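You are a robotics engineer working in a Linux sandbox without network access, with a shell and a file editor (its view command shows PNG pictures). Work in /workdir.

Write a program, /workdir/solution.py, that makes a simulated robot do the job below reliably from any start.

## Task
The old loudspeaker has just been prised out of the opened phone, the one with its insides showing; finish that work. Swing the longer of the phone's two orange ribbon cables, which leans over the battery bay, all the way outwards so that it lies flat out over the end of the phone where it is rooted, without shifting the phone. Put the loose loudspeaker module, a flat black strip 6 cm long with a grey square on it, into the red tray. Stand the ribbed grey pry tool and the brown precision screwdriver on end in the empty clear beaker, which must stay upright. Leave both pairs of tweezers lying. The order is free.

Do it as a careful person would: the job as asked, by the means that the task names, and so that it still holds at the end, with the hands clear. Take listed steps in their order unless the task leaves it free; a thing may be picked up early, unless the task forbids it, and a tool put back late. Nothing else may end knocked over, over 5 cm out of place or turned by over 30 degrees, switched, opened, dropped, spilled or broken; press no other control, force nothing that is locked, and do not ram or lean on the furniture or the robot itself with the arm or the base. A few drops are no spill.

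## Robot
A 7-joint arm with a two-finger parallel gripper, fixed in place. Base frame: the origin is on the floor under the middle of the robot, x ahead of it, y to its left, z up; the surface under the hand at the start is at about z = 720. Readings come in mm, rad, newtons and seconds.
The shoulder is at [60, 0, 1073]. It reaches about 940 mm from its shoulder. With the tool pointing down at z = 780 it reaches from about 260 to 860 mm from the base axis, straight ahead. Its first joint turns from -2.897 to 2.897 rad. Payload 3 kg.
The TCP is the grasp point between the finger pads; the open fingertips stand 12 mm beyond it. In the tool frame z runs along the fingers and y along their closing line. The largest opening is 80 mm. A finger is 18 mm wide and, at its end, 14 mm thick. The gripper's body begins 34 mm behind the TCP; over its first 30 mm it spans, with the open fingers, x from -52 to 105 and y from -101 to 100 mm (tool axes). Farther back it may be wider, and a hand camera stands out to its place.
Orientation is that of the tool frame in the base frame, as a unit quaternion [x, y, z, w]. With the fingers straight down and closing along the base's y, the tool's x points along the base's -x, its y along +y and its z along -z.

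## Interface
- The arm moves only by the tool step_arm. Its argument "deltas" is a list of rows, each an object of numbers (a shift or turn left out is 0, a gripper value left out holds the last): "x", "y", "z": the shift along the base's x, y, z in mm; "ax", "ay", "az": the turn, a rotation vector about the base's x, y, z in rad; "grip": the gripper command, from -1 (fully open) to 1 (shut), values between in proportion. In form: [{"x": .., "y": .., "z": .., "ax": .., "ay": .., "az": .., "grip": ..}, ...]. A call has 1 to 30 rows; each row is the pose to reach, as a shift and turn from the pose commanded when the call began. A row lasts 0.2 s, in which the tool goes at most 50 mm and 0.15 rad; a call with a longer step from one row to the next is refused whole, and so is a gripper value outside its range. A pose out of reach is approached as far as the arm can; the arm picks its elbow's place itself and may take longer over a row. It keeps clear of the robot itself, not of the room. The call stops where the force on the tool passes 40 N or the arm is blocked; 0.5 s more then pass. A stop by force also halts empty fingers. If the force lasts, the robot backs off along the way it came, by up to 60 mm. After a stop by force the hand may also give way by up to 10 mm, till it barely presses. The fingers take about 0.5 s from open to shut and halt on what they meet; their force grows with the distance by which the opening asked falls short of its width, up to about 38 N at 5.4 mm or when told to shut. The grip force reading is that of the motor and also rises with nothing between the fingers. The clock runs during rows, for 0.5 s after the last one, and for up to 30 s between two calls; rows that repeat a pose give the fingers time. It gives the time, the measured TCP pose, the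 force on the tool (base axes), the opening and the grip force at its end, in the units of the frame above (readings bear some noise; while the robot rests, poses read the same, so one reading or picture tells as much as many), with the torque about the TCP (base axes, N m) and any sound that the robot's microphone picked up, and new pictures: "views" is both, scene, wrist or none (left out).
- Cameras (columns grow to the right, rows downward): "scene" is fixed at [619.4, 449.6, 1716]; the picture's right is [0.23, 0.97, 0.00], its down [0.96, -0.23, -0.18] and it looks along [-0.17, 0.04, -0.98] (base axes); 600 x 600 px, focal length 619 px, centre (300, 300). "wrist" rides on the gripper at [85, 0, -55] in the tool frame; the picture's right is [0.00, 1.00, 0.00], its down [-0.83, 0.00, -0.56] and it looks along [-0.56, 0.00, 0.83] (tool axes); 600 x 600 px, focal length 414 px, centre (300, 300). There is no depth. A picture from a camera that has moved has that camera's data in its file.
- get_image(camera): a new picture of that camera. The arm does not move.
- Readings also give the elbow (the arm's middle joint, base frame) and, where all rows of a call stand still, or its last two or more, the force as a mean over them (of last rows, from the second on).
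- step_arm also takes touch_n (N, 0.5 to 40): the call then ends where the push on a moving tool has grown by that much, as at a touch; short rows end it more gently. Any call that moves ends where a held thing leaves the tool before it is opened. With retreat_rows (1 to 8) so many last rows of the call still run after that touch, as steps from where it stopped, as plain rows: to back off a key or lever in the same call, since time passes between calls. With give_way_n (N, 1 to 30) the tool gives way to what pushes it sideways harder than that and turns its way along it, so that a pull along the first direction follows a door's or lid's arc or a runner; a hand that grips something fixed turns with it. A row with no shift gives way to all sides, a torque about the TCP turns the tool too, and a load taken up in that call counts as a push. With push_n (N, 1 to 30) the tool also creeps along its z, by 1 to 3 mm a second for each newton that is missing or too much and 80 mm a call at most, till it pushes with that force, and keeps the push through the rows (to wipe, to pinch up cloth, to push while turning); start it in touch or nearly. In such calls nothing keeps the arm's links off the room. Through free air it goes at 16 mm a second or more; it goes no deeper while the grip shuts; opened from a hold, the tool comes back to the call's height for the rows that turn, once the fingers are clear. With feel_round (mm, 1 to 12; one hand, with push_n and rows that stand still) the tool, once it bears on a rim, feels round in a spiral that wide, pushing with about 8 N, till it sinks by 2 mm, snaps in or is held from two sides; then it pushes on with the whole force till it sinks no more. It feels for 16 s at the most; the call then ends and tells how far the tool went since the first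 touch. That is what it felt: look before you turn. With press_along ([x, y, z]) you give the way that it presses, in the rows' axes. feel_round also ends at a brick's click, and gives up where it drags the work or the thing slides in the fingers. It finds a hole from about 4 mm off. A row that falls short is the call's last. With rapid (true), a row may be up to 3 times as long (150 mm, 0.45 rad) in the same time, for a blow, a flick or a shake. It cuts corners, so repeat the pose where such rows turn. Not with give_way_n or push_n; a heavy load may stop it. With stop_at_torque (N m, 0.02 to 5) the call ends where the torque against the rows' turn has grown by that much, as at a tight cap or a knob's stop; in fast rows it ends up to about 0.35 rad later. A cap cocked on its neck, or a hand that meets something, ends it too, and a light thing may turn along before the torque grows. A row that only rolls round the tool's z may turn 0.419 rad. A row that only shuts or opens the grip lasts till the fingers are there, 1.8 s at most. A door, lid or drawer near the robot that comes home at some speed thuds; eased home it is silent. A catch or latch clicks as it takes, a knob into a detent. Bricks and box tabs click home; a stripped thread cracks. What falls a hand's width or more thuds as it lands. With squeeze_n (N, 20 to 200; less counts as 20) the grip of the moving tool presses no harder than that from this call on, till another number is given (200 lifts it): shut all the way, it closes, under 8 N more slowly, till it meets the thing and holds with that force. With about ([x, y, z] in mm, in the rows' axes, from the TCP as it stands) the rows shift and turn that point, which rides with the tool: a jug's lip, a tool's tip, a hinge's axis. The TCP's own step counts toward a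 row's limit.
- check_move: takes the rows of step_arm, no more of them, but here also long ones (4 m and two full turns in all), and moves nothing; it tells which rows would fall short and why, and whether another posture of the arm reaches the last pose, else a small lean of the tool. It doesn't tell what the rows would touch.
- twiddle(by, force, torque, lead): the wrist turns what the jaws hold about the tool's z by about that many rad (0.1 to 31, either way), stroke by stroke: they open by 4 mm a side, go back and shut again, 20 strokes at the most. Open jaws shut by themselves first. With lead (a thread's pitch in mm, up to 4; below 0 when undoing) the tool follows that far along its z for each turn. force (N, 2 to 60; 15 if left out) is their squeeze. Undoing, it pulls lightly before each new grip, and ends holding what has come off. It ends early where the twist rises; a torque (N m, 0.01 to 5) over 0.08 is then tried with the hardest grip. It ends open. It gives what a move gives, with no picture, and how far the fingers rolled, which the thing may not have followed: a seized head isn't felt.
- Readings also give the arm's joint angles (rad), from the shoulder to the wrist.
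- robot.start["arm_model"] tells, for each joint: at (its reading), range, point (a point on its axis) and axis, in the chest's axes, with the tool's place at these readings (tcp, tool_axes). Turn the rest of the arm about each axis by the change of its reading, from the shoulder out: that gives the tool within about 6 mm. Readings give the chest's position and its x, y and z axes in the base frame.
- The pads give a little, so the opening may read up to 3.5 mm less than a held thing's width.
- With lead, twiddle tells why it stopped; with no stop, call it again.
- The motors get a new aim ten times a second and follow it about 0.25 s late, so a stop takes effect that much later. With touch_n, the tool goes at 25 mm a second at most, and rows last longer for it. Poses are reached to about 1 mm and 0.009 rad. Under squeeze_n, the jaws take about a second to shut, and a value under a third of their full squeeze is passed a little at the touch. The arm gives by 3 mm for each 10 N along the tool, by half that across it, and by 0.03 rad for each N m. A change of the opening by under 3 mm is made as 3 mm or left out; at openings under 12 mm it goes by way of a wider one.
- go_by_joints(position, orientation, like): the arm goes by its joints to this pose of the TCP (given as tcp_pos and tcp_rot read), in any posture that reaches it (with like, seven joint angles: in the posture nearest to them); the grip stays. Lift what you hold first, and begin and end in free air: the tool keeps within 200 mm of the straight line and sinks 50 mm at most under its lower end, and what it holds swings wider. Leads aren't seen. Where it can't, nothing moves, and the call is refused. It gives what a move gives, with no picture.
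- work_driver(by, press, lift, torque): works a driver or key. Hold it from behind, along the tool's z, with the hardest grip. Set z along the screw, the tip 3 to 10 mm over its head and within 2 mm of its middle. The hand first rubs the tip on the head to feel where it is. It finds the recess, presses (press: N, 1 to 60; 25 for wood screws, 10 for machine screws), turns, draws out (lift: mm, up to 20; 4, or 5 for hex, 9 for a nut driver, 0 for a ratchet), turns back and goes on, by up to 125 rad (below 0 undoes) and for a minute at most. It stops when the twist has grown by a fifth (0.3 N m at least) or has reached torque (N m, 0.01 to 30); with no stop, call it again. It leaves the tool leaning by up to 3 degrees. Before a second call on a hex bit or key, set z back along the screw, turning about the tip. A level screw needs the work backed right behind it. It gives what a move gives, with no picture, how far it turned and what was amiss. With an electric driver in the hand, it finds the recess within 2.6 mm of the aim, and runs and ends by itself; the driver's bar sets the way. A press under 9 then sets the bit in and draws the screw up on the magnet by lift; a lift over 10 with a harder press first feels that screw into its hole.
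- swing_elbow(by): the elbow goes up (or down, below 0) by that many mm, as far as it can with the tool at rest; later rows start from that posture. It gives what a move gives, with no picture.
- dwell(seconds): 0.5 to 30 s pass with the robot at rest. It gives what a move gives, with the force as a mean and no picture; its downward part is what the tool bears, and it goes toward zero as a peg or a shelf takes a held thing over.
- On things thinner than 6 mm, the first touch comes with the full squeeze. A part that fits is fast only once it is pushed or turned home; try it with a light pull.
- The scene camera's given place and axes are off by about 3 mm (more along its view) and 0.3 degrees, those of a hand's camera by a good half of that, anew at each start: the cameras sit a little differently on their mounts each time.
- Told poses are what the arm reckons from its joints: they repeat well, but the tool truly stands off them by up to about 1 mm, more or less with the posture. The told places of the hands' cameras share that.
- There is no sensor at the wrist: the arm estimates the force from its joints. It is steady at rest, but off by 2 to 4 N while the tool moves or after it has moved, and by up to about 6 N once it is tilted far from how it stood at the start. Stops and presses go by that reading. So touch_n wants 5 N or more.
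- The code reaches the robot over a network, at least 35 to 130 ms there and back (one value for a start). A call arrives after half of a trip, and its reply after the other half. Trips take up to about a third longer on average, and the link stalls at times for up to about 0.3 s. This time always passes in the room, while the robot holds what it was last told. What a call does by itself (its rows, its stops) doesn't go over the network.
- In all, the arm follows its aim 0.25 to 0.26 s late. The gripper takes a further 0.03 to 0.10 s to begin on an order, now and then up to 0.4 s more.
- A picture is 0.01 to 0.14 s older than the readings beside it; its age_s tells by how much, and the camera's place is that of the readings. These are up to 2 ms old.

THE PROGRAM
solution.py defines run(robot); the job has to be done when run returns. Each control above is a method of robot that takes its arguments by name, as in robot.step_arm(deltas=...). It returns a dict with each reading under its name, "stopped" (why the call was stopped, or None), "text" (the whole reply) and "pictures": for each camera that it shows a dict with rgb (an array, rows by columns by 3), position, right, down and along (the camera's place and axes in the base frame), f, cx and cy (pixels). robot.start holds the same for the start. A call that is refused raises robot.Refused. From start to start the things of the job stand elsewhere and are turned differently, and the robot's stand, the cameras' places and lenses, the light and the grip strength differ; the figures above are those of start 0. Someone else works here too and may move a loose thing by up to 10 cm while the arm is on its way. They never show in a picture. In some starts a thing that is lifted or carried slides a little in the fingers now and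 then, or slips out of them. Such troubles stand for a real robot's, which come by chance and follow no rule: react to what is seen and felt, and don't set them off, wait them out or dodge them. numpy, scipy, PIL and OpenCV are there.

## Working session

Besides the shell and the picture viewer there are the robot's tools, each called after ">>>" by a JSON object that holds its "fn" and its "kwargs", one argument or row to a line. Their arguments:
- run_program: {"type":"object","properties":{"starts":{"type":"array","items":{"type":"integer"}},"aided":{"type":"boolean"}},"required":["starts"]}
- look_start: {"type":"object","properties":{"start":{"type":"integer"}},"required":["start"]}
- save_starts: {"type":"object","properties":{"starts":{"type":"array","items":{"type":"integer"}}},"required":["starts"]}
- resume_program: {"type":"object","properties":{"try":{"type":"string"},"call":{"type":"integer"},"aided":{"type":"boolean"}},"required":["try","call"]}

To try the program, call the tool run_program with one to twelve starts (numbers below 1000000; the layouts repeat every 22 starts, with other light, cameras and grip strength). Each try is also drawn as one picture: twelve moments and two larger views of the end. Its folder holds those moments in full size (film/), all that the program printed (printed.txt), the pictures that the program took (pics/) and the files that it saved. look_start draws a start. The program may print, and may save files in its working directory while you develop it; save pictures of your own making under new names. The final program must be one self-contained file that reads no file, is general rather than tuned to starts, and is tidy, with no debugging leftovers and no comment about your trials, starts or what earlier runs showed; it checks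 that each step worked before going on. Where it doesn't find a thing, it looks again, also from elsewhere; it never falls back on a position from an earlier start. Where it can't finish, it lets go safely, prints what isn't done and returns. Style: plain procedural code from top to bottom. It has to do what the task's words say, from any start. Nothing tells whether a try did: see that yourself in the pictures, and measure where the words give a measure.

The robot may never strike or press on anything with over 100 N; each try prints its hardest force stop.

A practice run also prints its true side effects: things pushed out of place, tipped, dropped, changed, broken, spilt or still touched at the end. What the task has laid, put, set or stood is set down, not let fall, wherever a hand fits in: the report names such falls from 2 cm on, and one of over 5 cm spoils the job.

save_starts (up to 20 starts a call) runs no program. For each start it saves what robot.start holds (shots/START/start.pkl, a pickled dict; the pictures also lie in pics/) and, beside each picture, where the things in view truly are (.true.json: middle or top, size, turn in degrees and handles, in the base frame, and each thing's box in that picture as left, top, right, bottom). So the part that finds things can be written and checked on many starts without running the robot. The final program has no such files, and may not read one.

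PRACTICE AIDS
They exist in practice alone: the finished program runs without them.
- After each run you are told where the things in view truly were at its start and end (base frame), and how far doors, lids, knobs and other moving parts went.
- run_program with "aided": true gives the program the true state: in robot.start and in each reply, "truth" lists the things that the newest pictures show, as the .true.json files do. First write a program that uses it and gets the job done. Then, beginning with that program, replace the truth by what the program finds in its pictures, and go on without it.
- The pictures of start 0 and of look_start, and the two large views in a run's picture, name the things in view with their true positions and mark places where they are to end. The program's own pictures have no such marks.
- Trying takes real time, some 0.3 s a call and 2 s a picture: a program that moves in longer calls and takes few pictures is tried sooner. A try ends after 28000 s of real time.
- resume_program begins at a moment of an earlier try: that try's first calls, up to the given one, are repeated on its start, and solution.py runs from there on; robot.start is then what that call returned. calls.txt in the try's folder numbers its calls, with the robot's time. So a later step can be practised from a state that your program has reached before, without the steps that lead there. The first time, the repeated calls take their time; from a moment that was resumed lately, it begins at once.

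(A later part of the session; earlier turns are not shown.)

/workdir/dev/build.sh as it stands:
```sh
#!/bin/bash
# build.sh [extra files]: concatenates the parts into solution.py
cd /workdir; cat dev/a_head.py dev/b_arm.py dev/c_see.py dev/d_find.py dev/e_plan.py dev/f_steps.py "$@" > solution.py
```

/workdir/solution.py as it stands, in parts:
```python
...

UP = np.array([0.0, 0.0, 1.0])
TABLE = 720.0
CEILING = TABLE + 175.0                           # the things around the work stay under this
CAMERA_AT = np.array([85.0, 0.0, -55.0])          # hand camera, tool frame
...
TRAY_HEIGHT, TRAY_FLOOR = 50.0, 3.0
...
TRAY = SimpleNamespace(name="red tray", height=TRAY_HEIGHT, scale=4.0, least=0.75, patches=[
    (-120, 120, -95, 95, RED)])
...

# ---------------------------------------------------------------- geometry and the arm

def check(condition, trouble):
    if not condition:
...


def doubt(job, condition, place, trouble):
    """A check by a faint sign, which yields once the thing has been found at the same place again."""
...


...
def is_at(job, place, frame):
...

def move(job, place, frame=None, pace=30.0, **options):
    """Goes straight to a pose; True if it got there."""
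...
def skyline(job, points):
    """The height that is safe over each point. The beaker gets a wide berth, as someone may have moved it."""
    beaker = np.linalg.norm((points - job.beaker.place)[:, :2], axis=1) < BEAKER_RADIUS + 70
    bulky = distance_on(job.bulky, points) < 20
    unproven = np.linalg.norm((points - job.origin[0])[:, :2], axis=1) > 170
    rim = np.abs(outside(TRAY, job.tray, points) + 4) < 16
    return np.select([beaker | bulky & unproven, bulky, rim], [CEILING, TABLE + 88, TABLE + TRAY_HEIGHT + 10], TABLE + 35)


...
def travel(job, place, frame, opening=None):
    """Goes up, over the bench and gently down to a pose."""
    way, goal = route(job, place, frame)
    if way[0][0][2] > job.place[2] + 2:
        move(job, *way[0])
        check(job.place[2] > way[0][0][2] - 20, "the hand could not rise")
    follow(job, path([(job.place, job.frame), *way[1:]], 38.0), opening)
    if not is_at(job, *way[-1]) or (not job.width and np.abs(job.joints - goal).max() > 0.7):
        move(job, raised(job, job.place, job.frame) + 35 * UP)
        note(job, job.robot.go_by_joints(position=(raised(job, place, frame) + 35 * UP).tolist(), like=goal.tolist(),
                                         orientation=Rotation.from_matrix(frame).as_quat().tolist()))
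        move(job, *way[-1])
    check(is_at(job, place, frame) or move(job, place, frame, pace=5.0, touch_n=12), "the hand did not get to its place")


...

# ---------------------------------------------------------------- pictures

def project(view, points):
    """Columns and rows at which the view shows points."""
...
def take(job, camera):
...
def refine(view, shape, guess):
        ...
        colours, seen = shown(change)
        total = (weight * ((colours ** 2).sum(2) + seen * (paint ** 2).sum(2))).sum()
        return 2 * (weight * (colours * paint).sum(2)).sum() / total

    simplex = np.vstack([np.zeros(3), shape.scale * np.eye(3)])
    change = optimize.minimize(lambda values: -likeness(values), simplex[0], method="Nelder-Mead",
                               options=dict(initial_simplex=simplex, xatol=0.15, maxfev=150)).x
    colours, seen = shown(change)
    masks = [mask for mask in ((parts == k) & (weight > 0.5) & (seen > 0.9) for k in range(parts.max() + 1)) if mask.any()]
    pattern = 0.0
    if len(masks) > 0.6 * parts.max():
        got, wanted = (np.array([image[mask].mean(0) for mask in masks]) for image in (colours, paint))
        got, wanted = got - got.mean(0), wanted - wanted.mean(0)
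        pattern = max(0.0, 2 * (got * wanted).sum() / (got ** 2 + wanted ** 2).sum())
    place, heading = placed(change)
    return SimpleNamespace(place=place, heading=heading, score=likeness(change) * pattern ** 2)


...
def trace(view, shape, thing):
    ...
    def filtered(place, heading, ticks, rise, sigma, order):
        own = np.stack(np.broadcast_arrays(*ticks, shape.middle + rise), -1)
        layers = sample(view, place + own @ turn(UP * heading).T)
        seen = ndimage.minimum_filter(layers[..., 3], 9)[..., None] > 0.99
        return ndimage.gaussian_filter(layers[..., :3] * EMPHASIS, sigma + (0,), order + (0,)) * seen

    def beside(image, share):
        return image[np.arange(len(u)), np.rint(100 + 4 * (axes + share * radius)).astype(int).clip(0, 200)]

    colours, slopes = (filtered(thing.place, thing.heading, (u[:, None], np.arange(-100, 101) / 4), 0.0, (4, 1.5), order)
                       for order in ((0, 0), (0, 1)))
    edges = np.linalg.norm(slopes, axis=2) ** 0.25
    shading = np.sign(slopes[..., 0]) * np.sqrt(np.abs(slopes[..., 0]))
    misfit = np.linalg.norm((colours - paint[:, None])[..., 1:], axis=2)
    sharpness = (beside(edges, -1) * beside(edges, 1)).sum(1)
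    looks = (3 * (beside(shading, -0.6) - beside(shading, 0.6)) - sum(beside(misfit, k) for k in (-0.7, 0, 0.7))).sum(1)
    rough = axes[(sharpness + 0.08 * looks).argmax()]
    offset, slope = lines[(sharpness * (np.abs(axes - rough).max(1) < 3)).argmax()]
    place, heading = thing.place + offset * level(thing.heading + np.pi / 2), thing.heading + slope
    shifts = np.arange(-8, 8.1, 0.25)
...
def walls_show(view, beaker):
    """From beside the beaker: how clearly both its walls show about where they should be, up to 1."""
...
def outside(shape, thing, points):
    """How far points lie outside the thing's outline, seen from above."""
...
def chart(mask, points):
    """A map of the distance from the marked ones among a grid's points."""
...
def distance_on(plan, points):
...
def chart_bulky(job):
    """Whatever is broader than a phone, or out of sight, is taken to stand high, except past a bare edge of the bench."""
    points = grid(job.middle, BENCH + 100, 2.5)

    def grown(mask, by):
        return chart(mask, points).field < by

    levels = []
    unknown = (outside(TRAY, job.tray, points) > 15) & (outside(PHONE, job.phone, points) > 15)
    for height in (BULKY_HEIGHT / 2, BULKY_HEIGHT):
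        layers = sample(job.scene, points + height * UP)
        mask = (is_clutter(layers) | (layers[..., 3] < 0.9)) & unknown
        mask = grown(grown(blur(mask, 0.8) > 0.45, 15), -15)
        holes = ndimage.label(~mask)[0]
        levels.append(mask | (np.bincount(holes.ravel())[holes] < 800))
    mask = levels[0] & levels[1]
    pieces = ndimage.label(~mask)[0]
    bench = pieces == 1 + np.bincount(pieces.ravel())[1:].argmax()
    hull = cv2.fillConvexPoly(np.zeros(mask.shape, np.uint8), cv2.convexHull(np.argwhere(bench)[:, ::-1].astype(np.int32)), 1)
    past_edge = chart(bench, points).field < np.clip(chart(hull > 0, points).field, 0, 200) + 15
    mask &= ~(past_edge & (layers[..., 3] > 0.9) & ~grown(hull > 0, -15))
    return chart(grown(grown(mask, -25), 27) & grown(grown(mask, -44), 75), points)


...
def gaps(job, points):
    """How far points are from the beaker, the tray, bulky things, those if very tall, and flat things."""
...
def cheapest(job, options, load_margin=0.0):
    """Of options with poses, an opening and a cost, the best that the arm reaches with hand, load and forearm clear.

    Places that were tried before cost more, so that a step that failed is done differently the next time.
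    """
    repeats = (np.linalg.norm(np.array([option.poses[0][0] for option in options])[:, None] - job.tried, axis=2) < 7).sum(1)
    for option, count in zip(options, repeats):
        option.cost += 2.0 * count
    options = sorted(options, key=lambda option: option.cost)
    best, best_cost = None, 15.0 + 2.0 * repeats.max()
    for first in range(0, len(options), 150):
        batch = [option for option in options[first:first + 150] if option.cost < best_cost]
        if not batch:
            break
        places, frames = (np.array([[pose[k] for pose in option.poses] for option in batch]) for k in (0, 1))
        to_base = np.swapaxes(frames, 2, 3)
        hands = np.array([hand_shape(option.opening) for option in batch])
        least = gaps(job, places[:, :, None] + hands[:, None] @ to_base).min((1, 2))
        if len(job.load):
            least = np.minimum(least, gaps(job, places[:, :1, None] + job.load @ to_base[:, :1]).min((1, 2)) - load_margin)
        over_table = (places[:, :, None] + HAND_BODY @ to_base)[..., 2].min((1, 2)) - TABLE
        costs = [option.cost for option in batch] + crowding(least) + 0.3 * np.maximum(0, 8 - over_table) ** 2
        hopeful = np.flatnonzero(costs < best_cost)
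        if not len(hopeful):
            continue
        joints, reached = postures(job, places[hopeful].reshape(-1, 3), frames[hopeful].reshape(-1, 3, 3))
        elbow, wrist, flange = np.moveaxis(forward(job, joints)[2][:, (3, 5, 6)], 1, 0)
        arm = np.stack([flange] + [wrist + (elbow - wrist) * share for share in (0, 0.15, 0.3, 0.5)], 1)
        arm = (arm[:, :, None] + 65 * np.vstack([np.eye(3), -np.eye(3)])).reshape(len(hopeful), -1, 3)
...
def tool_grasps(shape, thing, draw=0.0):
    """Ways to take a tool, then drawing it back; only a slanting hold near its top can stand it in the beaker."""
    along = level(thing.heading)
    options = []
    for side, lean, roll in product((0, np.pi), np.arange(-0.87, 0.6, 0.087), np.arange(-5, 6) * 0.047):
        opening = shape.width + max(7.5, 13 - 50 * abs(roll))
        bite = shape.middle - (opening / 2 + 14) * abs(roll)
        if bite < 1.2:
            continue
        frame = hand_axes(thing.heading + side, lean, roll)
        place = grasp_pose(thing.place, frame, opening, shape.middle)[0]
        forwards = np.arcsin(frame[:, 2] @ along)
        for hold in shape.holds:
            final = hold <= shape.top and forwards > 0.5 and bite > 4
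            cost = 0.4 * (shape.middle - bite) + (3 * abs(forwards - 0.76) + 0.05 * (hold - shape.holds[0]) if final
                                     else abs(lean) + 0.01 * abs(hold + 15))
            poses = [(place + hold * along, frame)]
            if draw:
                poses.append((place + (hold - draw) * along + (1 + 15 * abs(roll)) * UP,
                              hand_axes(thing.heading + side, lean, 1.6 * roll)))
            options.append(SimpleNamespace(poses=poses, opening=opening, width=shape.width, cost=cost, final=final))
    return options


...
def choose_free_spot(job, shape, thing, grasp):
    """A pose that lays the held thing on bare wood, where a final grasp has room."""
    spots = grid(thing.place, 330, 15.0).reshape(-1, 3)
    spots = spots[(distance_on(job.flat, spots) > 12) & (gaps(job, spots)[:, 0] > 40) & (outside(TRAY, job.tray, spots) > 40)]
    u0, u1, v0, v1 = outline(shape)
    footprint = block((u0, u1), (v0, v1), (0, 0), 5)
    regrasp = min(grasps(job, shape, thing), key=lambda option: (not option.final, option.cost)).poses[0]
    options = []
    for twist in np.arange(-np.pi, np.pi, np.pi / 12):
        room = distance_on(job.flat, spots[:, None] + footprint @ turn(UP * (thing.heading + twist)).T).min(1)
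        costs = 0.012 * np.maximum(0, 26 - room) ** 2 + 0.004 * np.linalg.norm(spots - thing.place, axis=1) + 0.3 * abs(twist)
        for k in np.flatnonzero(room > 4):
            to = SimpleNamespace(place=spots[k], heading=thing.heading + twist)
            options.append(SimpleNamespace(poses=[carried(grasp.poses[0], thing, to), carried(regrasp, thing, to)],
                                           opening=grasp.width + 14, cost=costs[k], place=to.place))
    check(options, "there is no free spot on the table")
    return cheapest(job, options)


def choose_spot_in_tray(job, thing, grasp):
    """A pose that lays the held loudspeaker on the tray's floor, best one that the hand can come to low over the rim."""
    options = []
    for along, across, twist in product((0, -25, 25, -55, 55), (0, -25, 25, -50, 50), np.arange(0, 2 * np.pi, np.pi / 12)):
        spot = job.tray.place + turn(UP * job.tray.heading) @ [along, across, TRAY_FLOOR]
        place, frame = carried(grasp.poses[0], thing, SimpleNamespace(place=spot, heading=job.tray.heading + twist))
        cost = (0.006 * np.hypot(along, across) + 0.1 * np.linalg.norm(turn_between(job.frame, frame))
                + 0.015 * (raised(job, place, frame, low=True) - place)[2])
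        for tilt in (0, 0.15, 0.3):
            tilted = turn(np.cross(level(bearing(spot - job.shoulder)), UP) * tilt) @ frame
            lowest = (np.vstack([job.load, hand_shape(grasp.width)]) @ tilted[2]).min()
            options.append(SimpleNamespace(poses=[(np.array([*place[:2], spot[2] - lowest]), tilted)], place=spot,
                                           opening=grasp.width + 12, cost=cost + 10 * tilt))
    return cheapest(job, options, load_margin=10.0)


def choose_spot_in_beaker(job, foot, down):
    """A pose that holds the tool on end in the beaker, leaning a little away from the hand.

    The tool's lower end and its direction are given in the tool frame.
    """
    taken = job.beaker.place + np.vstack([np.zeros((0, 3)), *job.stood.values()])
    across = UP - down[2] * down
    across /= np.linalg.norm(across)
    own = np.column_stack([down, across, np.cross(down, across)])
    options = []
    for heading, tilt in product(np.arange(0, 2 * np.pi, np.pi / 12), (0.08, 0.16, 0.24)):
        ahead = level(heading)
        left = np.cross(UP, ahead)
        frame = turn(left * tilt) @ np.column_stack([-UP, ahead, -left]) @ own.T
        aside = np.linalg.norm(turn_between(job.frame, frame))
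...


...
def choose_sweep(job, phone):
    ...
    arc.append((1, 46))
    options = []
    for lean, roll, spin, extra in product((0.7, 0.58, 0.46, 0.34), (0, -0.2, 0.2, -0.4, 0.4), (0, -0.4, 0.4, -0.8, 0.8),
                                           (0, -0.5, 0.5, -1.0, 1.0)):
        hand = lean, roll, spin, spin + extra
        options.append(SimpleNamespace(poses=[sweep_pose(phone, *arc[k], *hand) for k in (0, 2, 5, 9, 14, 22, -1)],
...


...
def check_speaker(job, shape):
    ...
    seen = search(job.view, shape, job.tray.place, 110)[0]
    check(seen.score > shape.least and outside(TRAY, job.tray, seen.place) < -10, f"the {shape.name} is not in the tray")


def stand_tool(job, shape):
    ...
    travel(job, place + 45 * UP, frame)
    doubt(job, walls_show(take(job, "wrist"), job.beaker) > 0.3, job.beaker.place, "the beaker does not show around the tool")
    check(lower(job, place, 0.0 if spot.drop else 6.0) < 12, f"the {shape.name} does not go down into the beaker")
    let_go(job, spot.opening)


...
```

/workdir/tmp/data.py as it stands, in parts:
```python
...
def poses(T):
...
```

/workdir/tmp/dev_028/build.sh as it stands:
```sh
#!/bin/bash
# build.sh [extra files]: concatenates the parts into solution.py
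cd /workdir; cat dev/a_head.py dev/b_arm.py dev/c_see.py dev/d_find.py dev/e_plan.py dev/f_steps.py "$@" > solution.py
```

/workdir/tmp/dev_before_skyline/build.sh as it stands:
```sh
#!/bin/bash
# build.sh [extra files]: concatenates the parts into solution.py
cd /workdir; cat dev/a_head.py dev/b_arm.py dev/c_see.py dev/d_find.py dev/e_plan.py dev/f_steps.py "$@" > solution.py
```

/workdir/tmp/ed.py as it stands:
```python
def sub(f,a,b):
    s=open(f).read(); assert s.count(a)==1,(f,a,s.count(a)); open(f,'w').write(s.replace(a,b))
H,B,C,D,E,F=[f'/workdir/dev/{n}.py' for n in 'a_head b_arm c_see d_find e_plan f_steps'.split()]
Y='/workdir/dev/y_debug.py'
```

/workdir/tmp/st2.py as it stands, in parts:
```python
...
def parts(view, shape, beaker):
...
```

```bash
cd /workdir && cat > tmp/e1.py <<'E'
exec(open('tmp/ed.py').read())
sub(B,'''    return np.select([beaker | bulky & unproven, bulky, rim], [CEILING, TABLE + 88, TABLE + TRAY_HEIGHT + 10], TABLE + 35)
''','''    return TABLE + np.select([beaker | bulky & unproven, bulky, rim], [CEILING - TABLE, 88, TRAY_HEIGHT + 10], 35)
''')
sub(B,'''    check(is_at(job, place, frame) or move(job, place, frame, pace=5.0, touch_n=12), "the hand did not get to its place")
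''','''    if not is_at(job, place, frame):
        check(move(job, place, frame, pace=5.0, touch_n=12), "the hand did not get to its place")
''')
sub(C,'''    masks = [mask for mask in ((parts == k) & (weight > 0.5) & (seen > 0.9) for k in range(parts.max() + 1)) if mask.any()]
''','''    clear = (weight > 0.5) & (seen > 0.9)
    masks = [clear & (parts == number) for number in np.unique(parts[clear])]
''')
sub(C,'''    colours, slopes = (filtered(thing.place, thing.heading, (u[:, None], np.arange(-100, 101) / 4), 0.0, (4, 1.5), order)
                       for order in ((0, 0), (0, 1)))
''','''    strip = u[:, None], np.arange(-100, 101) / 4
    colours, slopes = (filtered(thing.place, thing.heading, strip, 0.0, (4, 1.5), (0, order)) for order in (0, 1))
''')
sub(D,'''    """Whatever is broader than a phone, or out of sight, is taken to stand high, except past a bare edge of the bench."""
''','''    """What is broader than a phone, or out of sight, is taken to stand high, except past a bare edge of the bench."""
''')
sub(D,'''    hull = cv2.fillConvexPoly(np.zeros(mask.shape, np.uint8), cv2.convexHull(np.argwhere(bench)[:, ::-1].astype(np.int32)), 1)
    past_edge = chart(bench, points).field < np.clip(chart(hull > 0, points).field, 0, 200) + 15
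    mask &= ~(past_edge & (layers[..., 3] > 0.9) & ~grown(hull > 0, -15))
''','''    corners = cv2.convexHull(np.argwhere(bench)[:, ::-1].astype(np.int32))
    hull = cv2.fillConvexPoly(np.zeros(mask.shape, np.uint8), corners, 1) > 0
    past_edge = chart(bench, points).field < np.clip(chart(hull, points).field, 0, 200) + 15
    mask &= ~(past_edge & (layers[..., 3] > 0.9) & ~grown(hull, -15))
''')
sub(E,'''    repeats = (np.linalg.norm(np.array([option.poses[0][0] for option in options])[:, None] - job.tried, axis=2) < 7).sum(1)
''','''    starts = np.array([option.poses[0][0] for option in options])
    repeats = (np.linalg.norm(starts[:, None] - job.tried, axis=2) < 7).sum(1)
''')
sub(E,'''            least = np.minimum(least, gaps(job, places[:, :1, None] + job.load @ to_base[:, :1]).min((1, 2)) - load_margin)
''','''            loads = places[:, :1, None] + job.load @ to_base[:, :1]
            least = np.minimum(least, gaps(job, loads).min((1, 2)) - load_margin)
''')
sub(E,'''    spots = spots[(distance_on(job.flat, spots) > 12) & (gaps(job, spots)[:, 0] > 40) & (outside(TRAY, job.tray, spots) > 40)]
''','''    spots = spots[(gaps(job, spots)[:, 0] > 40) & (outside(TRAY, job.tray, spots) > 40)]
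    spots = spots[distance_on(job.flat, spots) > 12]
''')
sub(E,'''        costs = 0.012 * np.maximum(0, 26 - room) ** 2 + 0.004 * np.linalg.norm(spots - thing.place, axis=1) + 0.3 * abs(twist)
''','''        costs = (0.012 * np.maximum(0, 26 - room) ** 2 + 0.004 * np.linalg.norm(spots - thing.place, axis=1)
                 + 0.3 * abs(twist))
''')
sub(E,'''    """A pose that lays the held loudspeaker on the tray's floor, best one that the hand can come to low over the rim."""
''','''    """A pose that lays the held loudspeaker on the tray's floor, best one that is reached low over the rim."""
''')
sub(E,'''    for along, across, twist in product((0, -25, 25, -55, 55), (0, -25, 25, -50, 50), np.arange(0, 2 * np.pi, np.pi / 12)):
''','''    for along, across, twist in product((0, -25, 25, -55, 55), (0, -25, 25, -50, 50), ALL_ROUND):
''')
sub(E,'''product(np.arange(0, 2 * np.pi, np.pi / 12), (0.08, 0.16, 0.24))''','''product(ALL_ROUND, (0.08, 0.16, 0.24))''')
sub(E,'''    for twist in np.arange(-np.pi, np.pi, np.pi / 12):''','''    for twist in ALL_ROUND - np.pi:''')
sub(H,'''UP = np.array([0.0, 0.0, 1.0])
''','''UP = np.array([0.0, 0.0, 1.0])
ALL_ROUND = np.arange(24) * np.pi / 12
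''')
sub(E,'''    for lean, roll, spin, extra in product((0.7, 0.58, 0.46, 0.34), (0, -0.2, 0.2, -0.4, 0.4), (0, -0.4, 0.4, -0.8, 0.8),
                                           (0, -0.5, 0.5, -1.0, 1.0)):
''','''    for lean, roll, spin, extra in product((0.7, 0.58, 0.46, 0.34), (0, -0.2, 0.2, -0.4, 0.4),
                                           (0, -0.4, 0.4, -0.8, 0.8), (0, -0.5, 0.5, -1.0, 1.0)):
''')
sub(E,'''            cost = 0.4 * (shape.middle - bite) + (3 * abs(forwards - 0.76) + 0.05 * (hold - shape.holds[0]) if final
                                     else abs(lean) + 0.01 * abs(hold + 15))
''','''            cost = 0.4 * (shape.middle - bite)
            if final:
                cost += 3 * abs(forwards - 0.76) + 0.05 * (hold - shape.holds[0])
            else:
                cost += abs(lean) + 0.01 * abs(hold + 15)
''')
sub(F,'''    check(seen.score > shape.least and outside(TRAY, job.tray, seen.place) < -10, f"the {shape.name} is not in the tray")
''','''    check(seen.score > shape.least and outside(TRAY, job.tray, seen.place) < -10,
          f"the {shape.name} is not in the tray")
''')
sub(F,'''    doubt(job, walls_show(take(job, "wrist"), job.beaker) > 0.3, job.beaker.place, "the beaker does not show around the tool")
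''','''    walls = walls_show(take(job, "wrist"), job.beaker)
    doubt(job, walls > 0.3, job.beaker.place, "the beaker does not show around the tool")
''')
sub(B,'''
# ---------------------------------------------------------------- geometry and the arm''','''

# ---------------------------------------------------------------- geometry and the arm''')
sub(C,'''
# ---------------------------------------------------------------- pictures''','''

# ---------------------------------------------------------------- pictures''')
E
python3 tmp/e1.py; dev/build.sh; awk 'length>120 {print FILENAME":"FNR": "length": "$0}' dev/[a-f]_*.py; grep -n -B3 -A1 '^# -----' solution.py | head -40; python3 - <<'E'
import ast,re
s=open('/workdir/solution.py').read(); t=ast.parse(s)
names=[n.name for n in t.body if isinstance(n,ast.FunctionDef)]+[x.id for n in t.body if isinstance(n,ast.Assign) for tg in n.targets for x in ast.walk(tg) if isinstance(x,ast.Name)]
print([n for n in set(names) if len(re.findall(r'\b'+n+r'\b',s))<2])
for f in ast.walk(t):
    if isinstance(f,ast.FunctionDef):
        st={x.id for x in ast.walk(f) if isinstance(x,ast.Name) and isinstance(x.ctx,ast.Store)}|{a.arg for a in f.args.args}
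        ld={x.id for x in ast.walk(f) if isinstance(x,ast.Name) and isinstance(x.ctx,ast.Load)}
        if st-ld-{'_'}: print(f.name,st-ld)
print(len(s.splitlines()))
E
```

```text
58-NOTHING = SimpleNamespace(corner=np.zeros(2), scale=1.0, field=np.full((1, 1), 999.0))      # an empty chart
59-
60-
61:# ---------------------------------------------------------------- geometry and the arm
62-
--
280-    return (places[costs.argmin()], frames[costs.argmin()]) if reached.any() else None
281-
282-
283:# ---------------------------------------------------------------- pictures
284-
--
628-    return SimpleNamespace(axis=axes[scores.argmax()], score=scores.max())
629-
630-
631:# ---------------------------------------------------------------- finding things
632-
--
765-    job.bulky = chart_bulky(job)
766-
767-
768:# ---------------------------------------------------------------- choosing poses
769-
--
983-    return [sweep_pose(phone, *station, *hand) for station in arc]
984-
985-
986:# ---------------------------------------------------------------- the steps
987-
['run']
1189
```

>>> {"fn": "run_program", "kwargs": {
  "starts": [100,101,102,103,104,105,106,107,108,109,110,111]
}}

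```text
start 100: the program ran to its end; ended at 359 s after 144 calls; force stops 0; side effects: none; picture: runs/029_start100/film.png
truly, at the start (base frame, mm): wide orange flat cable middle [421.0, 350.0, 734.0], turned to 158.0 degrees (shut 0.0, open 180.0); old loudspeaker module middle [537.0, 400.0, 722.0], turned -90.0 degrees; red job tray middle [678.0, 234.0, 745.0], turned -93.0 degrees; ribbed pry tool middle [401.0, 585.0, 724.0], turned 171.0 degrees; clear water beaker middle [632.0, 484.0, 778.0], turned -131.0 degrees; precision screwdriver middle [438.0, 544.0, 726.0], turned -37.0 degrees; ports drawer middle [599.0, 17.0, 839.0], slid to 0.0 (shut 0.0, open 105.0); cameras drawer middle [599.0, -70.0, 839.0], slid to 0.0 (shut 0.0, open 105.0); brackets drawer middle [599.0, 17.0, 788.0], slid to 0.0 (shut 0.0, open 105.0); small parts cabinet middle [595.0, -70.0, 798.0], turned 90.0 degrees; old phone battery pull tab middle [486.0, 206.0, 722.0], turned to -9.0 degrees (shut -9.0, open 180.0); old phone battery middle [458.0, 234.0, 722.0], turned -136.0 degrees; trays drawer middle [599.0, -70.0, 788.0], slid to 0.0 (shut 0.0, open 105.0); speakers drawer middle [599.0, -157.0, 839.0], slid to 0.0 (shut 0.0, open 105.0); scrap drawer middle [599.0, 17.0, 737.0], slid to 0.0 (shut 0.0, open 105.0); old phone battery lead middle [480.0, 285.0, 723.0], turned to -0.1 degrees (shut -10.0, open 170.0)
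truly, at the end (base frame, mm): wide orange flat cable middle [426.0, 317.0, 727.0], turned to -0.0 degrees (shut 0.0, open 180.0); old loudspeaker module middle [678.0, 234.0, 726.0], turned -32.0 degrees; red job tray middle [678.0, 234.0, 745.0], turned -93.0 degrees; ribbed pry tool middle [639.0, 485.0, 794.0], turned -171.0 degrees; clear water beaker middle [632.0, 484.0, 778.0], turned -132.0 degrees; precision screwdriver middle [642.0, 480.0, 776.0], turned -27.0 degrees; swivel cap middle [658.0, 472.0, 832.0], turned to -15.0 degrees (shut 0.0, open 360.0); blue flux box middle [561.0, 594.0, 750.0], turned -46.0 degrees; white pry card middle [519.0, 513.0, 720.0], turned -90.0 degrees; small steel bracket middle [492.0, 420.0, 720.0], turned -90.0 degrees; solder paste box middle [528.0, 614.0, 738.0], turned -115.0 degrees; wipes box middle [602.0, 655.0, 761.0], turned -47.0 degrees; sim eject pin middle [467.0, 556.0, 720.0], turned -90.0 degrees; clear parts tub middle [560.0, 648.0, 750.0], turned -46.0 degrees; black port tester middle [602.0, 655.0, 736.0], turned -44.0 degrees; navy tin lid middle [499.0, 633.0, 736.0], turned -90.0 degrees
truly, parts that move: wide orange flat cable turns from 0 (shut) to 180 (open) degrees: 158 at the start, -0 to 158 on the way, -0 at the end; ports drawer slides from 0 (shut) to 105 (open) mm: 0 at the start, 0 to 0 on the way, 0 at the end; cameras drawer slides from 0 (shut) to 105 (open) mm: 0 at the start, 0 to 0 on the way, 0 at the end; brackets drawer slides from 0 (shut) to 105 (open) mm: 0 at the start, 0 to 0 on the way, 0 at the end; old phone battery pull tab turns from -9 (shut) to 180 (open) degrees: -9 at the start, -9 to -9 on the way, -9 at the end; trays drawer slides from 0 (shut) to 105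 (open) mm: 0 at the start, 0 to 0 on the way, 0 at the end; speakers drawer slides from 0 (shut) to 105 (open) mm: 0 at the start, 0 to 0 on the way, 0 at the end; scrap drawer slides from 0 (shut) to 105 (open) mm: 0 at the start, 0 to 0 on the way, 0 at the end
All done.

start 101: the program ran to its end; ended at 463 s after 183 calls; force stops 0; side effects: none; picture: runs/029_start101/film.png
truly, at the start (base frame, mm): wide orange flat cable middle [421.0, 350.0, 734.0], turned to 158.0 degrees (shut 0.0, open 180.0); old loudspeaker module middle [537.0, 400.0, 722.0], turned -90.0 degrees; red job tray middle [675.0, 212.0, 745.0], turned 84.0 degrees; ribbed pry tool middle [401.0, 585.0, 724.0], turned 171.0 degrees; clear water beaker middle [625.0, 388.0, 778.0], turned 170.0 degrees; precision screwdriver middle [438.0, 544.0, 726.0], turned -37.0 degrees; small parts cabinet middle [595.0, -70.0, 798.0], turned 90.0 degrees; old phone battery pull tab middle [486.0, 206.0, 722.0], turned to -9.0 degrees (shut -9.0, open 180.0); old phone battery middle [458.0, 234.0, 722.0], turned -136.0 degrees; old phone battery lead middle [480.0, 285.0, 723.0], turned to -0.1 degrees (shut -10.0, open 170.0)
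truly, at the end (base frame, mm): wide orange flat cable middle [426.0, 316.0, 727.0], turned to 0.7 degrees (shut 0.0, open 180.0); old loudspeaker module middle [679.0, 236.0, 726.0], turned 174.0 degrees; red job tray middle [675.0, 212.0, 745.0], turned 84.0 degrees; ribbed pry tool middle [637.0, 387.0, 794.0], turned 117.0 degrees; clear water beaker middle [625.0, 388.0, 778.0], turned 170.0 degrees; precision screwdriver middle [621.0, 390.0, 770.0], turned -57.0 degrees; swivel cap middle [639.0, 363.0, 818.0], turned to 80.7 degrees (shut 0.0, open 360.0); small steel bracket middle [492.0, 420.0, 720.0], turned -90.0 degrees; front camera module middle [480.0, 356.0, 722.0], turned -57.0 degrees; old phone battery lead middle [480.0, 285.0, 723.0], turned to -0.1 degrees (shut -10.0, open 170.0); white pry card middle [519.0, 513.0, 720.0], turned -90.0 degrees; wide cable plug middle [443.0, 257.0, 725.0], turned to 1.0 degrees (shut -25.0, open 1.0); blue flux box middle [561.0, 594.0, 750.0], turned -46.0 degrees; opened phone middle [396.0, 384.0, 724.0], turned -92.0 degrees; old phone battery middle [458.0, 234.0, 722.0], turned -135.0 degrees; teal phone middle [785.0, 390.0, 724.0], turned -94.0 degrees
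truly, parts that move: wide orange flat cable turns from 0 (shut) to 180 (open) degrees: 158 at the start, 0.7 to 158 on the way, 0.7 at the end; old phone battery pull tab turns from -9 (shut) to 180 (open) degrees: -9 at the start, -9 to -9 on the way, -9 at the end; old phone battery lead turns from -10 (shut) to 170 (open) degrees: -0.1 at the start, -0.1 to -0.1 on the way, -0.1 at the end; short brown flat cable turns from 0 (shut) to 100 (open) degrees: -0 at the start, -0 to -0 on the way, -0 at the end; wide cable middle turns from -25 (shut) to 1 (open) degrees: -7.1 at the start, -25 to -4.8 on the way, -4.8 at the end; wide cable plug turns from -25 (shut) to 1 (open) degrees: -11 at the start, -25 to 1 on the way, 1 at the end; swivel cap turns from 0 (shut) to 360 (open) degrees: 0 at the start, -1.6 to 81.1 on the way, 80.7 at the end; fine tweezer leaf turns from 0 (shut) to 8 (open) degrees: 8.2 at the start, 8.2 to 8.2 on the way, 8.2 at the end
stand_tool: the fingers did not close on the screwdriver
check_tool: the screwdriver does not stand in the beaker
All done.

start 102: the program ran to its end; ended at 434 s after 166 calls; force stops 0; side effects: none; picture: runs/029_start102/film.png
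truly, at the start (base frame, mm): wide orange flat cable middle [321.0, 500.0, 734.0], turned to 158.0 degrees (shut 0.0, open 180.0); old loudspeaker module middle [437.0, 550.0, 722.0], turned -90.0 degrees; red job tray middle [560.0, 369.0, 745.0], turned 85.0 degrees; ribbed pry tool middle [301.0, 735.0, 724.0], turned 171.0 degrees; clear water beaker middle [533.0, 586.0, 778.0], turned -36.0 degrees; precision screwdriver middle [339.0, 694.0, 726.0], turned -37.0 degrees; ports drawer middle [499.0, 167.0, 839.0], slid to 0.0 (shut 0.0, open 105.0); cameras drawer middle [499.0, 80.0, 839.0], slid to 0.0 (shut 0.0, open 105.0); small parts cabinet middle [495.0, 80.0, 798.0], turned 90.0 degrees; old phone battery pull tab middle [387.0, 356.0, 722.0], turned to -9.0 degrees (shut -9.0, open 180.0); speakers drawer middle [499.0, -7.0, 839.0], slid to 0.0 (shut 0.0, open 105.0); old phone battery middle [358.0, 384.0, 722.0], turned -136.0 degrees; old phone battery lead middle [380.0, 435.0, 723.0], turned to -0.1 degrees (shut -10.0, open 170.0)
truly, at the end (base frame, mm): wide orange flat cable middle [326.0, 466.0, 727.0], turned to 0.6 degrees (shut 0.0, open 180.0); old loudspeaker module middle [560.0, 341.0, 726.0], turned 175.0 degrees; red job tray middle [560.0, 369.0, 745.0], turned 85.0 degrees; ribbed pry tool middle [538.0, 590.0, 793.0], turned -140.0 degrees; clear water beaker middle [533.0, 586.0, 778.0], turned -36.0 degrees; precision screwdriver middle [543.0, 580.0, 776.0], turned -44.0 degrees; swivel cap middle [556.0, 568.0, 832.0], turned to -2.9 degrees (shut 0.0, open 360.0); small steel bracket middle [392.0, 570.0, 720.0], turned -90.0 degrees; front camera module middle [380.0, 506.0, 722.0], turned -57.0 degrees; white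 pry card middle [419.0, 663.0, 720.0], turned -90.0 degrees; blue flux box middle [461.0, 744.0, 750.0], turned -46.0 degrees; old phone battery lead middle [380.0, 435.0, 723.0], turned to -0.1 degrees (shut -10.0, open 170.0); teal phone middle [685.0, 540.0, 724.0], turned -94.0 degrees; red phone middle [685.0, 650.0, 724.0], turned -82.0 degrees; sim eject pin middle [367.0, 706.0, 720.0], turned -90.0 degrees; solder paste box middle [429.0, 763.0, 738.0], turned -115.0 degrees
truly, parts that move: wide orange flat cable turns from 0 (shut) to 180 (open) degrees: 158 at the start, 0.6 to 158 on the way, 0.6 at the end; ports drawer slides from 0 (shut) to 105 (open) mm: 0 at the start, 0 to 0 on the way, 0 at the end; cameras drawer slides from 0 (shut) to 105 (open) mm: 0 at the start, 0 to 0 on the way, 0 at the end; old phone battery pull tab turns from -9 (shut) to 180 (open) degrees: -9 at the start, -9 to -9 on the way, -9 at the end; speakers drawer slides from 0 (shut) to 105 (open) mm: 0 at the start, 0 to 0 on the way, 0 at the end; old phone battery lead turns from -10 (shut) to 170 (open) degrees: -0.1 at the start, -0.1 to -0.1 on the way, -0.1 at the end; short brown flat cable turns from 0 (shut) to 100 (open) degrees: -0 at the start, -0 to -0 on the way, -0 at the end; wide cable middle turns from -25 (shut) to 1 (open) degrees: -7.1 at the start, -25 to -0.7 on the way, -0.7 at the end
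stow_speaker: it slipped out of the fingers
check_speaker: the loudspeaker has not been set down
All done.

start 103: the program ran to its end; ended at 940 s after 365 calls; force stops 0; side effects: none; picture: runs/029_start103/film.png
truly, at the start (base frame, mm): wide orange flat cable middle [545.0, 91.0, 734.0], turned to 158.0 degrees (shut 0.0, open 180.0); old loudspeaker module middle [663.0, 45.0, 722.0], turned -135.0 degrees; red job tray middle [612.0, -145.0, 745.0], turned -135.0 degrees; ribbed pry tool middle [697.0, 272.0, 724.0], turned 126.0 degrees; clear water beaker middle [925.0, 64.0, 778.0], turned 136.0 degrees; precision screwdriver middle [694.0, 216.0, 726.0], turned -82.0 degrees; wide cable plug middle [585.0, 127.0, 764.0], turned to -11.0 degrees (shut -25.0, open 1.0); wide cable middle middle [566.0, 110.0, 747.0], turned to -7.1 degrees (shut -25.0, open 1.0); short brown flat cable middle [514.0, 131.0, 723.0], turned to -0.0 degrees (shut 0.0, open 100.0); old phone battery middle [489.0, -17.0, 722.0], turned 179.0 degrees; opened phone middle [551.0, 132.0, 724.0], turned -137.0 degrees; old phone battery lead middle [541.0, 4.0, 723.0], turned to -0.1 degrees (shut -10.0, open 170.0); old phone battery pull tab middle [490.0, -57.0, 722.0], turned to -9.0 degrees (shut -9.0, open 180.0); front camera module middle [591.0, 54.0, 722.0], turned -102.0 degrees
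truly, at the end (base frame, mm): wide orange flat cable middle [524.0, 64.0, 727.0], turned to 0.6 degrees (shut 0.0, open 180.0); old loudspeaker module middle [711.0, -41.0, 722.0], turned -137.0 degrees; red job tray middle [612.0, -145.0, 745.0], turned -135.0 degrees; ribbed pry tool middle [939.0, 47.0, 800.0], turned 167.0 degrees; clear water beaker middle [925.0, 64.0, 778.0], turned 136.0 degrees; precision screwdriver middle [936.0, 61.0, 776.0], turned -16.0 degrees; swivel cap middle [952.0, 57.0, 832.0], turned to -3.1 degrees (shut 0.0, open 360.0); wipes box middle [889.0, 179.0, 761.0], turned -92.0 degrees; blue flux box middle [817.0, 165.0, 750.0], turned -91.0 degrees; black port tester middle [889.0, 179.0, 736.0], turned -89.0 degrees; stickers box middle [895.0, 226.0, 754.0], turned -90.0 degrees; clear parts tub middle [855.0, 204.0, 750.0], turned -91.0 degrees; solder paste box middle [807.0, 202.0, 738.0], turned -160.0 degrees; amber heat tape roll middle [842.0, 230.0, 740.0], turned -135.0 degrees; red phone middle [909.0, -60.0, 724.0], turned -127.0 degrees; black circuit board middle [1036.0, 46.0, 721.0], turned -143.0 degrees
truly, parts that move: wide orange flat cable turns from 0 (shut) to 180 (open) degrees: 158 at the start, 0.6 to 158 on the way, 0.6 at the end; wide cable plug turns from -25 (shut) to 1 (open) degrees: -11 at the start, -25 to -7.5 on the way, -7.5 at the end; wide cable middle turns from -25 (shut) to 1 (open) degrees: -7.1 at the start, -25 to -0.5 on the way, -0.5 at the end; short brown flat cable turns from 0 (shut) to 100 (open) degrees: -0 at the start, -0 to -0 on the way, -0 at the end; old phone battery lead turns from -10 (shut) to 170 (open) degrees: -0.1 at the start, -0.1 to -0.1 on the way,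 -0.1 at the end; old phone battery pull tab turns from -9 (shut) to 180 (open) degrees: -9 at the start, -9 to -9 on the way, -9 at the end; brackets drawer slides from 0 (shut) to 105 (open) mm: 0 at the start, 0 to 0 on the way, 0 at the end; alcohol pump dish slides from 0 (shut) to 4 (open) mm: -0 at the start, -0 to -0 on the way, -0 at the end
stow_speaker: the fingers did not close on the loudspeaker
check_speaker: the loudspeaker has not been set down
stow_speaker: the fingers did not close on the loudspeaker
check_speaker: the loudspeaker has not been set down
stow_speaker: the fingers did not close on the loudspeaker
check_speaker: the loudspeaker has not been set down
stow_speaker: the fingers did not close on the loudspeaker
check_speaker: the loudspeaker has not been set down
stow_speaker: the fingers did not close on the loudspeaker
check_speaker: the loudspeaker has not been set down
stow_speaker: the fingers did not close on the loudspeaker
check_speaker: the loudspeaker has not been set down
stand_tool: it slipped out of the fingers
check_tool: the pry tool does not stand in the beaker
stand_tool: the pry tool has shifted
check_tool: the pry tool does not stand in the beaker
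check_speaker: the loudspeaker has not been set down
stow_speaker: the fingers met something above the table
check_speaker: the loudspeaker has not been set down
stow_speaker: the fingers met something above the table
check_speaker: the loudspeaker has not been set down
stow_speaker: the fingers did not close on the loudspeaker
check_speaker: the loudspeaker has not been set down
stow_speaker: the fingers did not close on the loudspeaker
check_speaker: the loudspeaker has not been set down
stow_speaker: the fingers did not close on the loudspeaker
check_speaker: the loudspeaker has not been set down
stow_speaker: the fingers did not close on the loudspeaker
check_speaker: the loudspeaker has not been set down
Not done: put the loudspeaker into the tray

start 104: the program ran to its end; ended at 378 s after 146 calls; force stops 0; side effects: none; picture: runs/029_start104/film.png
truly, at the start (base frame, mm): wide orange flat cable middle [321.0, 500.0, 734.0], turned to 158.0 degrees (shut 0.0, open 180.0); old loudspeaker module middle [437.0, 550.0, 722.0], turned -90.0 degrees; red job tray middle [715.0, 346.0, 745.0], turned 81.0 degrees; ribbed pry tool middle [301.0, 735.0, 724.0], turned 171.0 degrees; clear water beaker middle [532.0, 593.0, 778.0], turned 154.0 degrees; precision screwdriver middle [339.0, 694.0, 726.0], turned -37.0 degrees
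truly, at the end (base frame, mm): wide orange flat cable middle [326.0, 466.0, 727.0], turned to 1.3 degrees (shut 0.0, open 180.0); old loudspeaker module middle [715.0, 346.0, 726.0], turned -39.0 degrees; red job tray middle [715.0, 346.0, 745.0], turned 81.0 degrees; ribbed pry tool middle [540.0, 641.0, 794.0], turned 178.0 degrees; clear water beaker middle [534.0, 651.0, 778.0], turned 152.0 degrees; precision screwdriver middle [530.0, 652.0, 769.0], turned -4.0 degrees; swivel cap middle [562.0, 650.0, 818.0], turned to -1.9 degrees (shut 0.0, open 360.0); blue flux box middle [461.0, 744.0, 750.0], turned -46.0 degrees; white pry card middle [419.0, 663.0, 720.0], turned -90.0 degrees; small steel bracket middle [392.0, 570.0, 720.0], turned -90.0 degrees; solder paste box middle [429.0, 763.0, 738.0], turned -115.0 degrees; wipes box middle [502.0, 805.0, 761.0], turned -47.0 degrees; clear parts tub middle [460.0, 798.0, 750.0], turned -46.0 degrees; sim eject pin middle [367.0, 706.0, 720.0], turned -90.0 degrees; black port tester middle [502.0, 805.0, 736.0], turned -44.0 degrees; navy tin lid middle [399.0, 783.0, 736.0], turned -90.0 degrees
truly, parts that move: wide orange flat cable turns from 0 (shut) to 180 (open) degrees: 158 at the start, 1.3 to 158 on the way, 1.3 at the end; ports drawer slides from 0 (shut) to 105 (open) mm: 0 at the start, 0 to 0 on the way, 0 at the end; old phone battery pull tab turns from -9 (shut) to 180 (open) degrees: -9 at the start, -9 to -9 on the way, -9 at the end; cameras drawer slides from 0 (shut) to 105 (open) mm: 0 at the start, 0 to 0 on the way, 0 at the end; short brown flat cable turns from 0 (shut) to 100 (open) degrees: -0 at the start, -0 to -0 on the way, -0 at the end; wide cable middle turns from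 -25 (shut) to 1 (open) degrees: -7.1 at the start, -25 to -5.8 on the way, -5.8 at the end; wide cable plug turns from -25 (shut) to 1 (open) degrees: -11 at the start, -25 to 1 on the way, 1 at the end; speakers drawer slides from 0 (shut) to 105 (open) mm: 0 at the start, 0 to 0 on the way, 0 at the end
All done.

start 105: the program ran to its end; ended at 381 s after 143 calls; force stops 0; side effects: none; picture: runs/029_start105/film.png
truly, at the start (base frame, mm): wide orange flat cable middle [421.0, 450.0, 734.0], turned to 158.0 degrees (shut 0.0, open 180.0); old loudspeaker module middle [537.0, 500.0, 722.0], turned -90.0 degrees; red job tray middle [826.0, 291.0, 745.0], turned 97.0 degrees; ribbed pry tool middle [401.0, 685.0, 724.0], turned 171.0 degrees; clear water beaker middle [650.0, 583.0, 778.0], turned -177.0 degrees; precision screwdriver middle [438.0, 644.0, 726.0], turned -37.0 degrees; cameras drawer middle [599.0, 30.0, 839.0], slid to 0.0 (shut 0.0, open 105.0); ports drawer middle [599.0, 117.0, 839.0], slid to 0.0 (shut 0.0, open 105.0); speakers drawer middle [599.0, -57.0, 839.0], slid to 0.0 (shut 0.0, open 105.0); small parts cabinet middle [595.0, 30.0, 798.0], turned 90.0 degrees; trays drawer middle [599.0, 30.0, 788.0], slid to 0.0 (shut 0.0, open 105.0); brackets drawer middle [599.0, 117.0, 788.0], slid to 0.0 (shut 0.0, open 105.0); motors drawer middle [599.0, -57.0, 788.0], slid to 0.0 (shut 0.0, open 105.0); screws drawer middle [599.0, 30.0, 737.0], slid to 0.0 (shut 0.0, open 105.0); scrap drawer middle [599.0, 117.0, 737.0], slid to 0.0 (shut 0.0, open 105.0); picks drawer middle [599.0, -57.0, 737.0], slid to 0.0 (shut 0.0, open 105.0)
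truly, at the end (base frame, mm): wide orange flat cable middle [426.0, 416.0, 727.0], turned to 0.5 degrees (shut 0.0, open 180.0); old loudspeaker module middle [800.0, 314.0, 726.0], turned -114.0 degrees; red job tray middle [826.0, 291.0, 745.0], turned 97.0 degrees; ribbed pry tool middle [646.0, 590.0, 793.0], turned -83.0 degrees; clear water beaker middle [650.0, 583.0, 778.0], turned -177.0 degrees; precision screwdriver middle [662.0, 578.0, 777.0], turned -17.0 degrees; swivel cap middle [677.0, 574.0, 833.0], turned to 14.8 degrees (shut 0.0, open 360.0); blue flux box middle [561.0, 694.0, 750.0], turned -46.0 degrees; white pry card middle [519.0, 613.0, 720.0], turned -90.0 degrees; small steel bracket middle [492.0, 520.0, 720.0], turned -90.0 degrees; wipes box middle [602.0, 755.0, 761.0], turned -47.0 degrees; solder paste box middle [528.0, 714.0, 738.0], turned -115.0 degrees; clear parts tub middle [560.0, 748.0, 750.0], turned -46.0 degrees; black port tester middle [602.0, 755.0, 736.0], turned -44.0 degrees; red phone middle [785.0, 600.0, 724.0], turned -82.0 degrees; sim eject pin middle [467.0, 656.0, 720.0], turned -90.0 degrees
truly, parts that move: wide orange flat cable turns from 0 (shut) to 180 (open) degrees: 158 at the start, 0.5 to 158 on the way, 0.5 at the end; cameras drawer slides from 0 (shut) to 105 (open) mm: 0 at the start, 0 to 0 on the way, 0 at the end; ports drawer slides from 0 (shut) to 105 (open) mm: 0 at the start, 0 to 0 on the way, 0 at the end; speakers drawer slides from 0 (shut) to 105 (open) mm: 0 at the start, 0 to 0 on the way, 0 at the end; trays drawer slides from 0 (shut) to 105 (open) mm: 0 at the start, 0 to 0 on the way, 0 at the end; brackets drawer slides from 0 (shut) to 105 (open) mm: 0 at the start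, 0 to 0 on the way, 0 at the end; motors drawer slides from 0 (shut) to 105 (open) mm: 0 at the start, 0 to 0 on the way, 0 at the end; screws drawer slides from 0 (shut) to 105 (open) mm: 0 at the start, 0 to 0 on the way, 0 at the end
All done.

start 106: the program ran to its end; ended at 457 s after 170 calls; force stops 0; side effects: none; picture: runs/029_start106/film.png
truly, at the start (base frame, mm): wide orange flat cable middle [521.0, 450.0, 734.0], turned to 158.0 degrees (shut 0.0, open 180.0); old loudspeaker module middle [637.0, 500.0, 722.0], turned -90.0 degrees; red job tray middle [771.0, 325.0, 745.0], turned 93.0 degrees; ribbed pry tool middle [501.0, 685.0, 724.0], turned 171.0 degrees; clear water beaker middle [695.0, 588.0, 778.0], turned -165.0 degrees; precision screwdriver middle [539.0, 644.0, 726.0], turned -37.0 degrees; short brown flat cable middle [471.0, 456.0, 723.0], turned to -0.0 degrees (shut 0.0, open 100.0); wide cable plug middle [524.0, 503.0, 764.0], turned to -11.0 degrees (shut -25.0, open 1.0); wide cable middle middle [523.0, 478.0, 747.0], turned to -7.1 degrees (shut -25.0, open 1.0); old phone battery middle [558.0, 334.0, 722.0], turned -136.0 degrees; opened phone middle [496.0, 483.0, 724.0], turned -92.0 degrees
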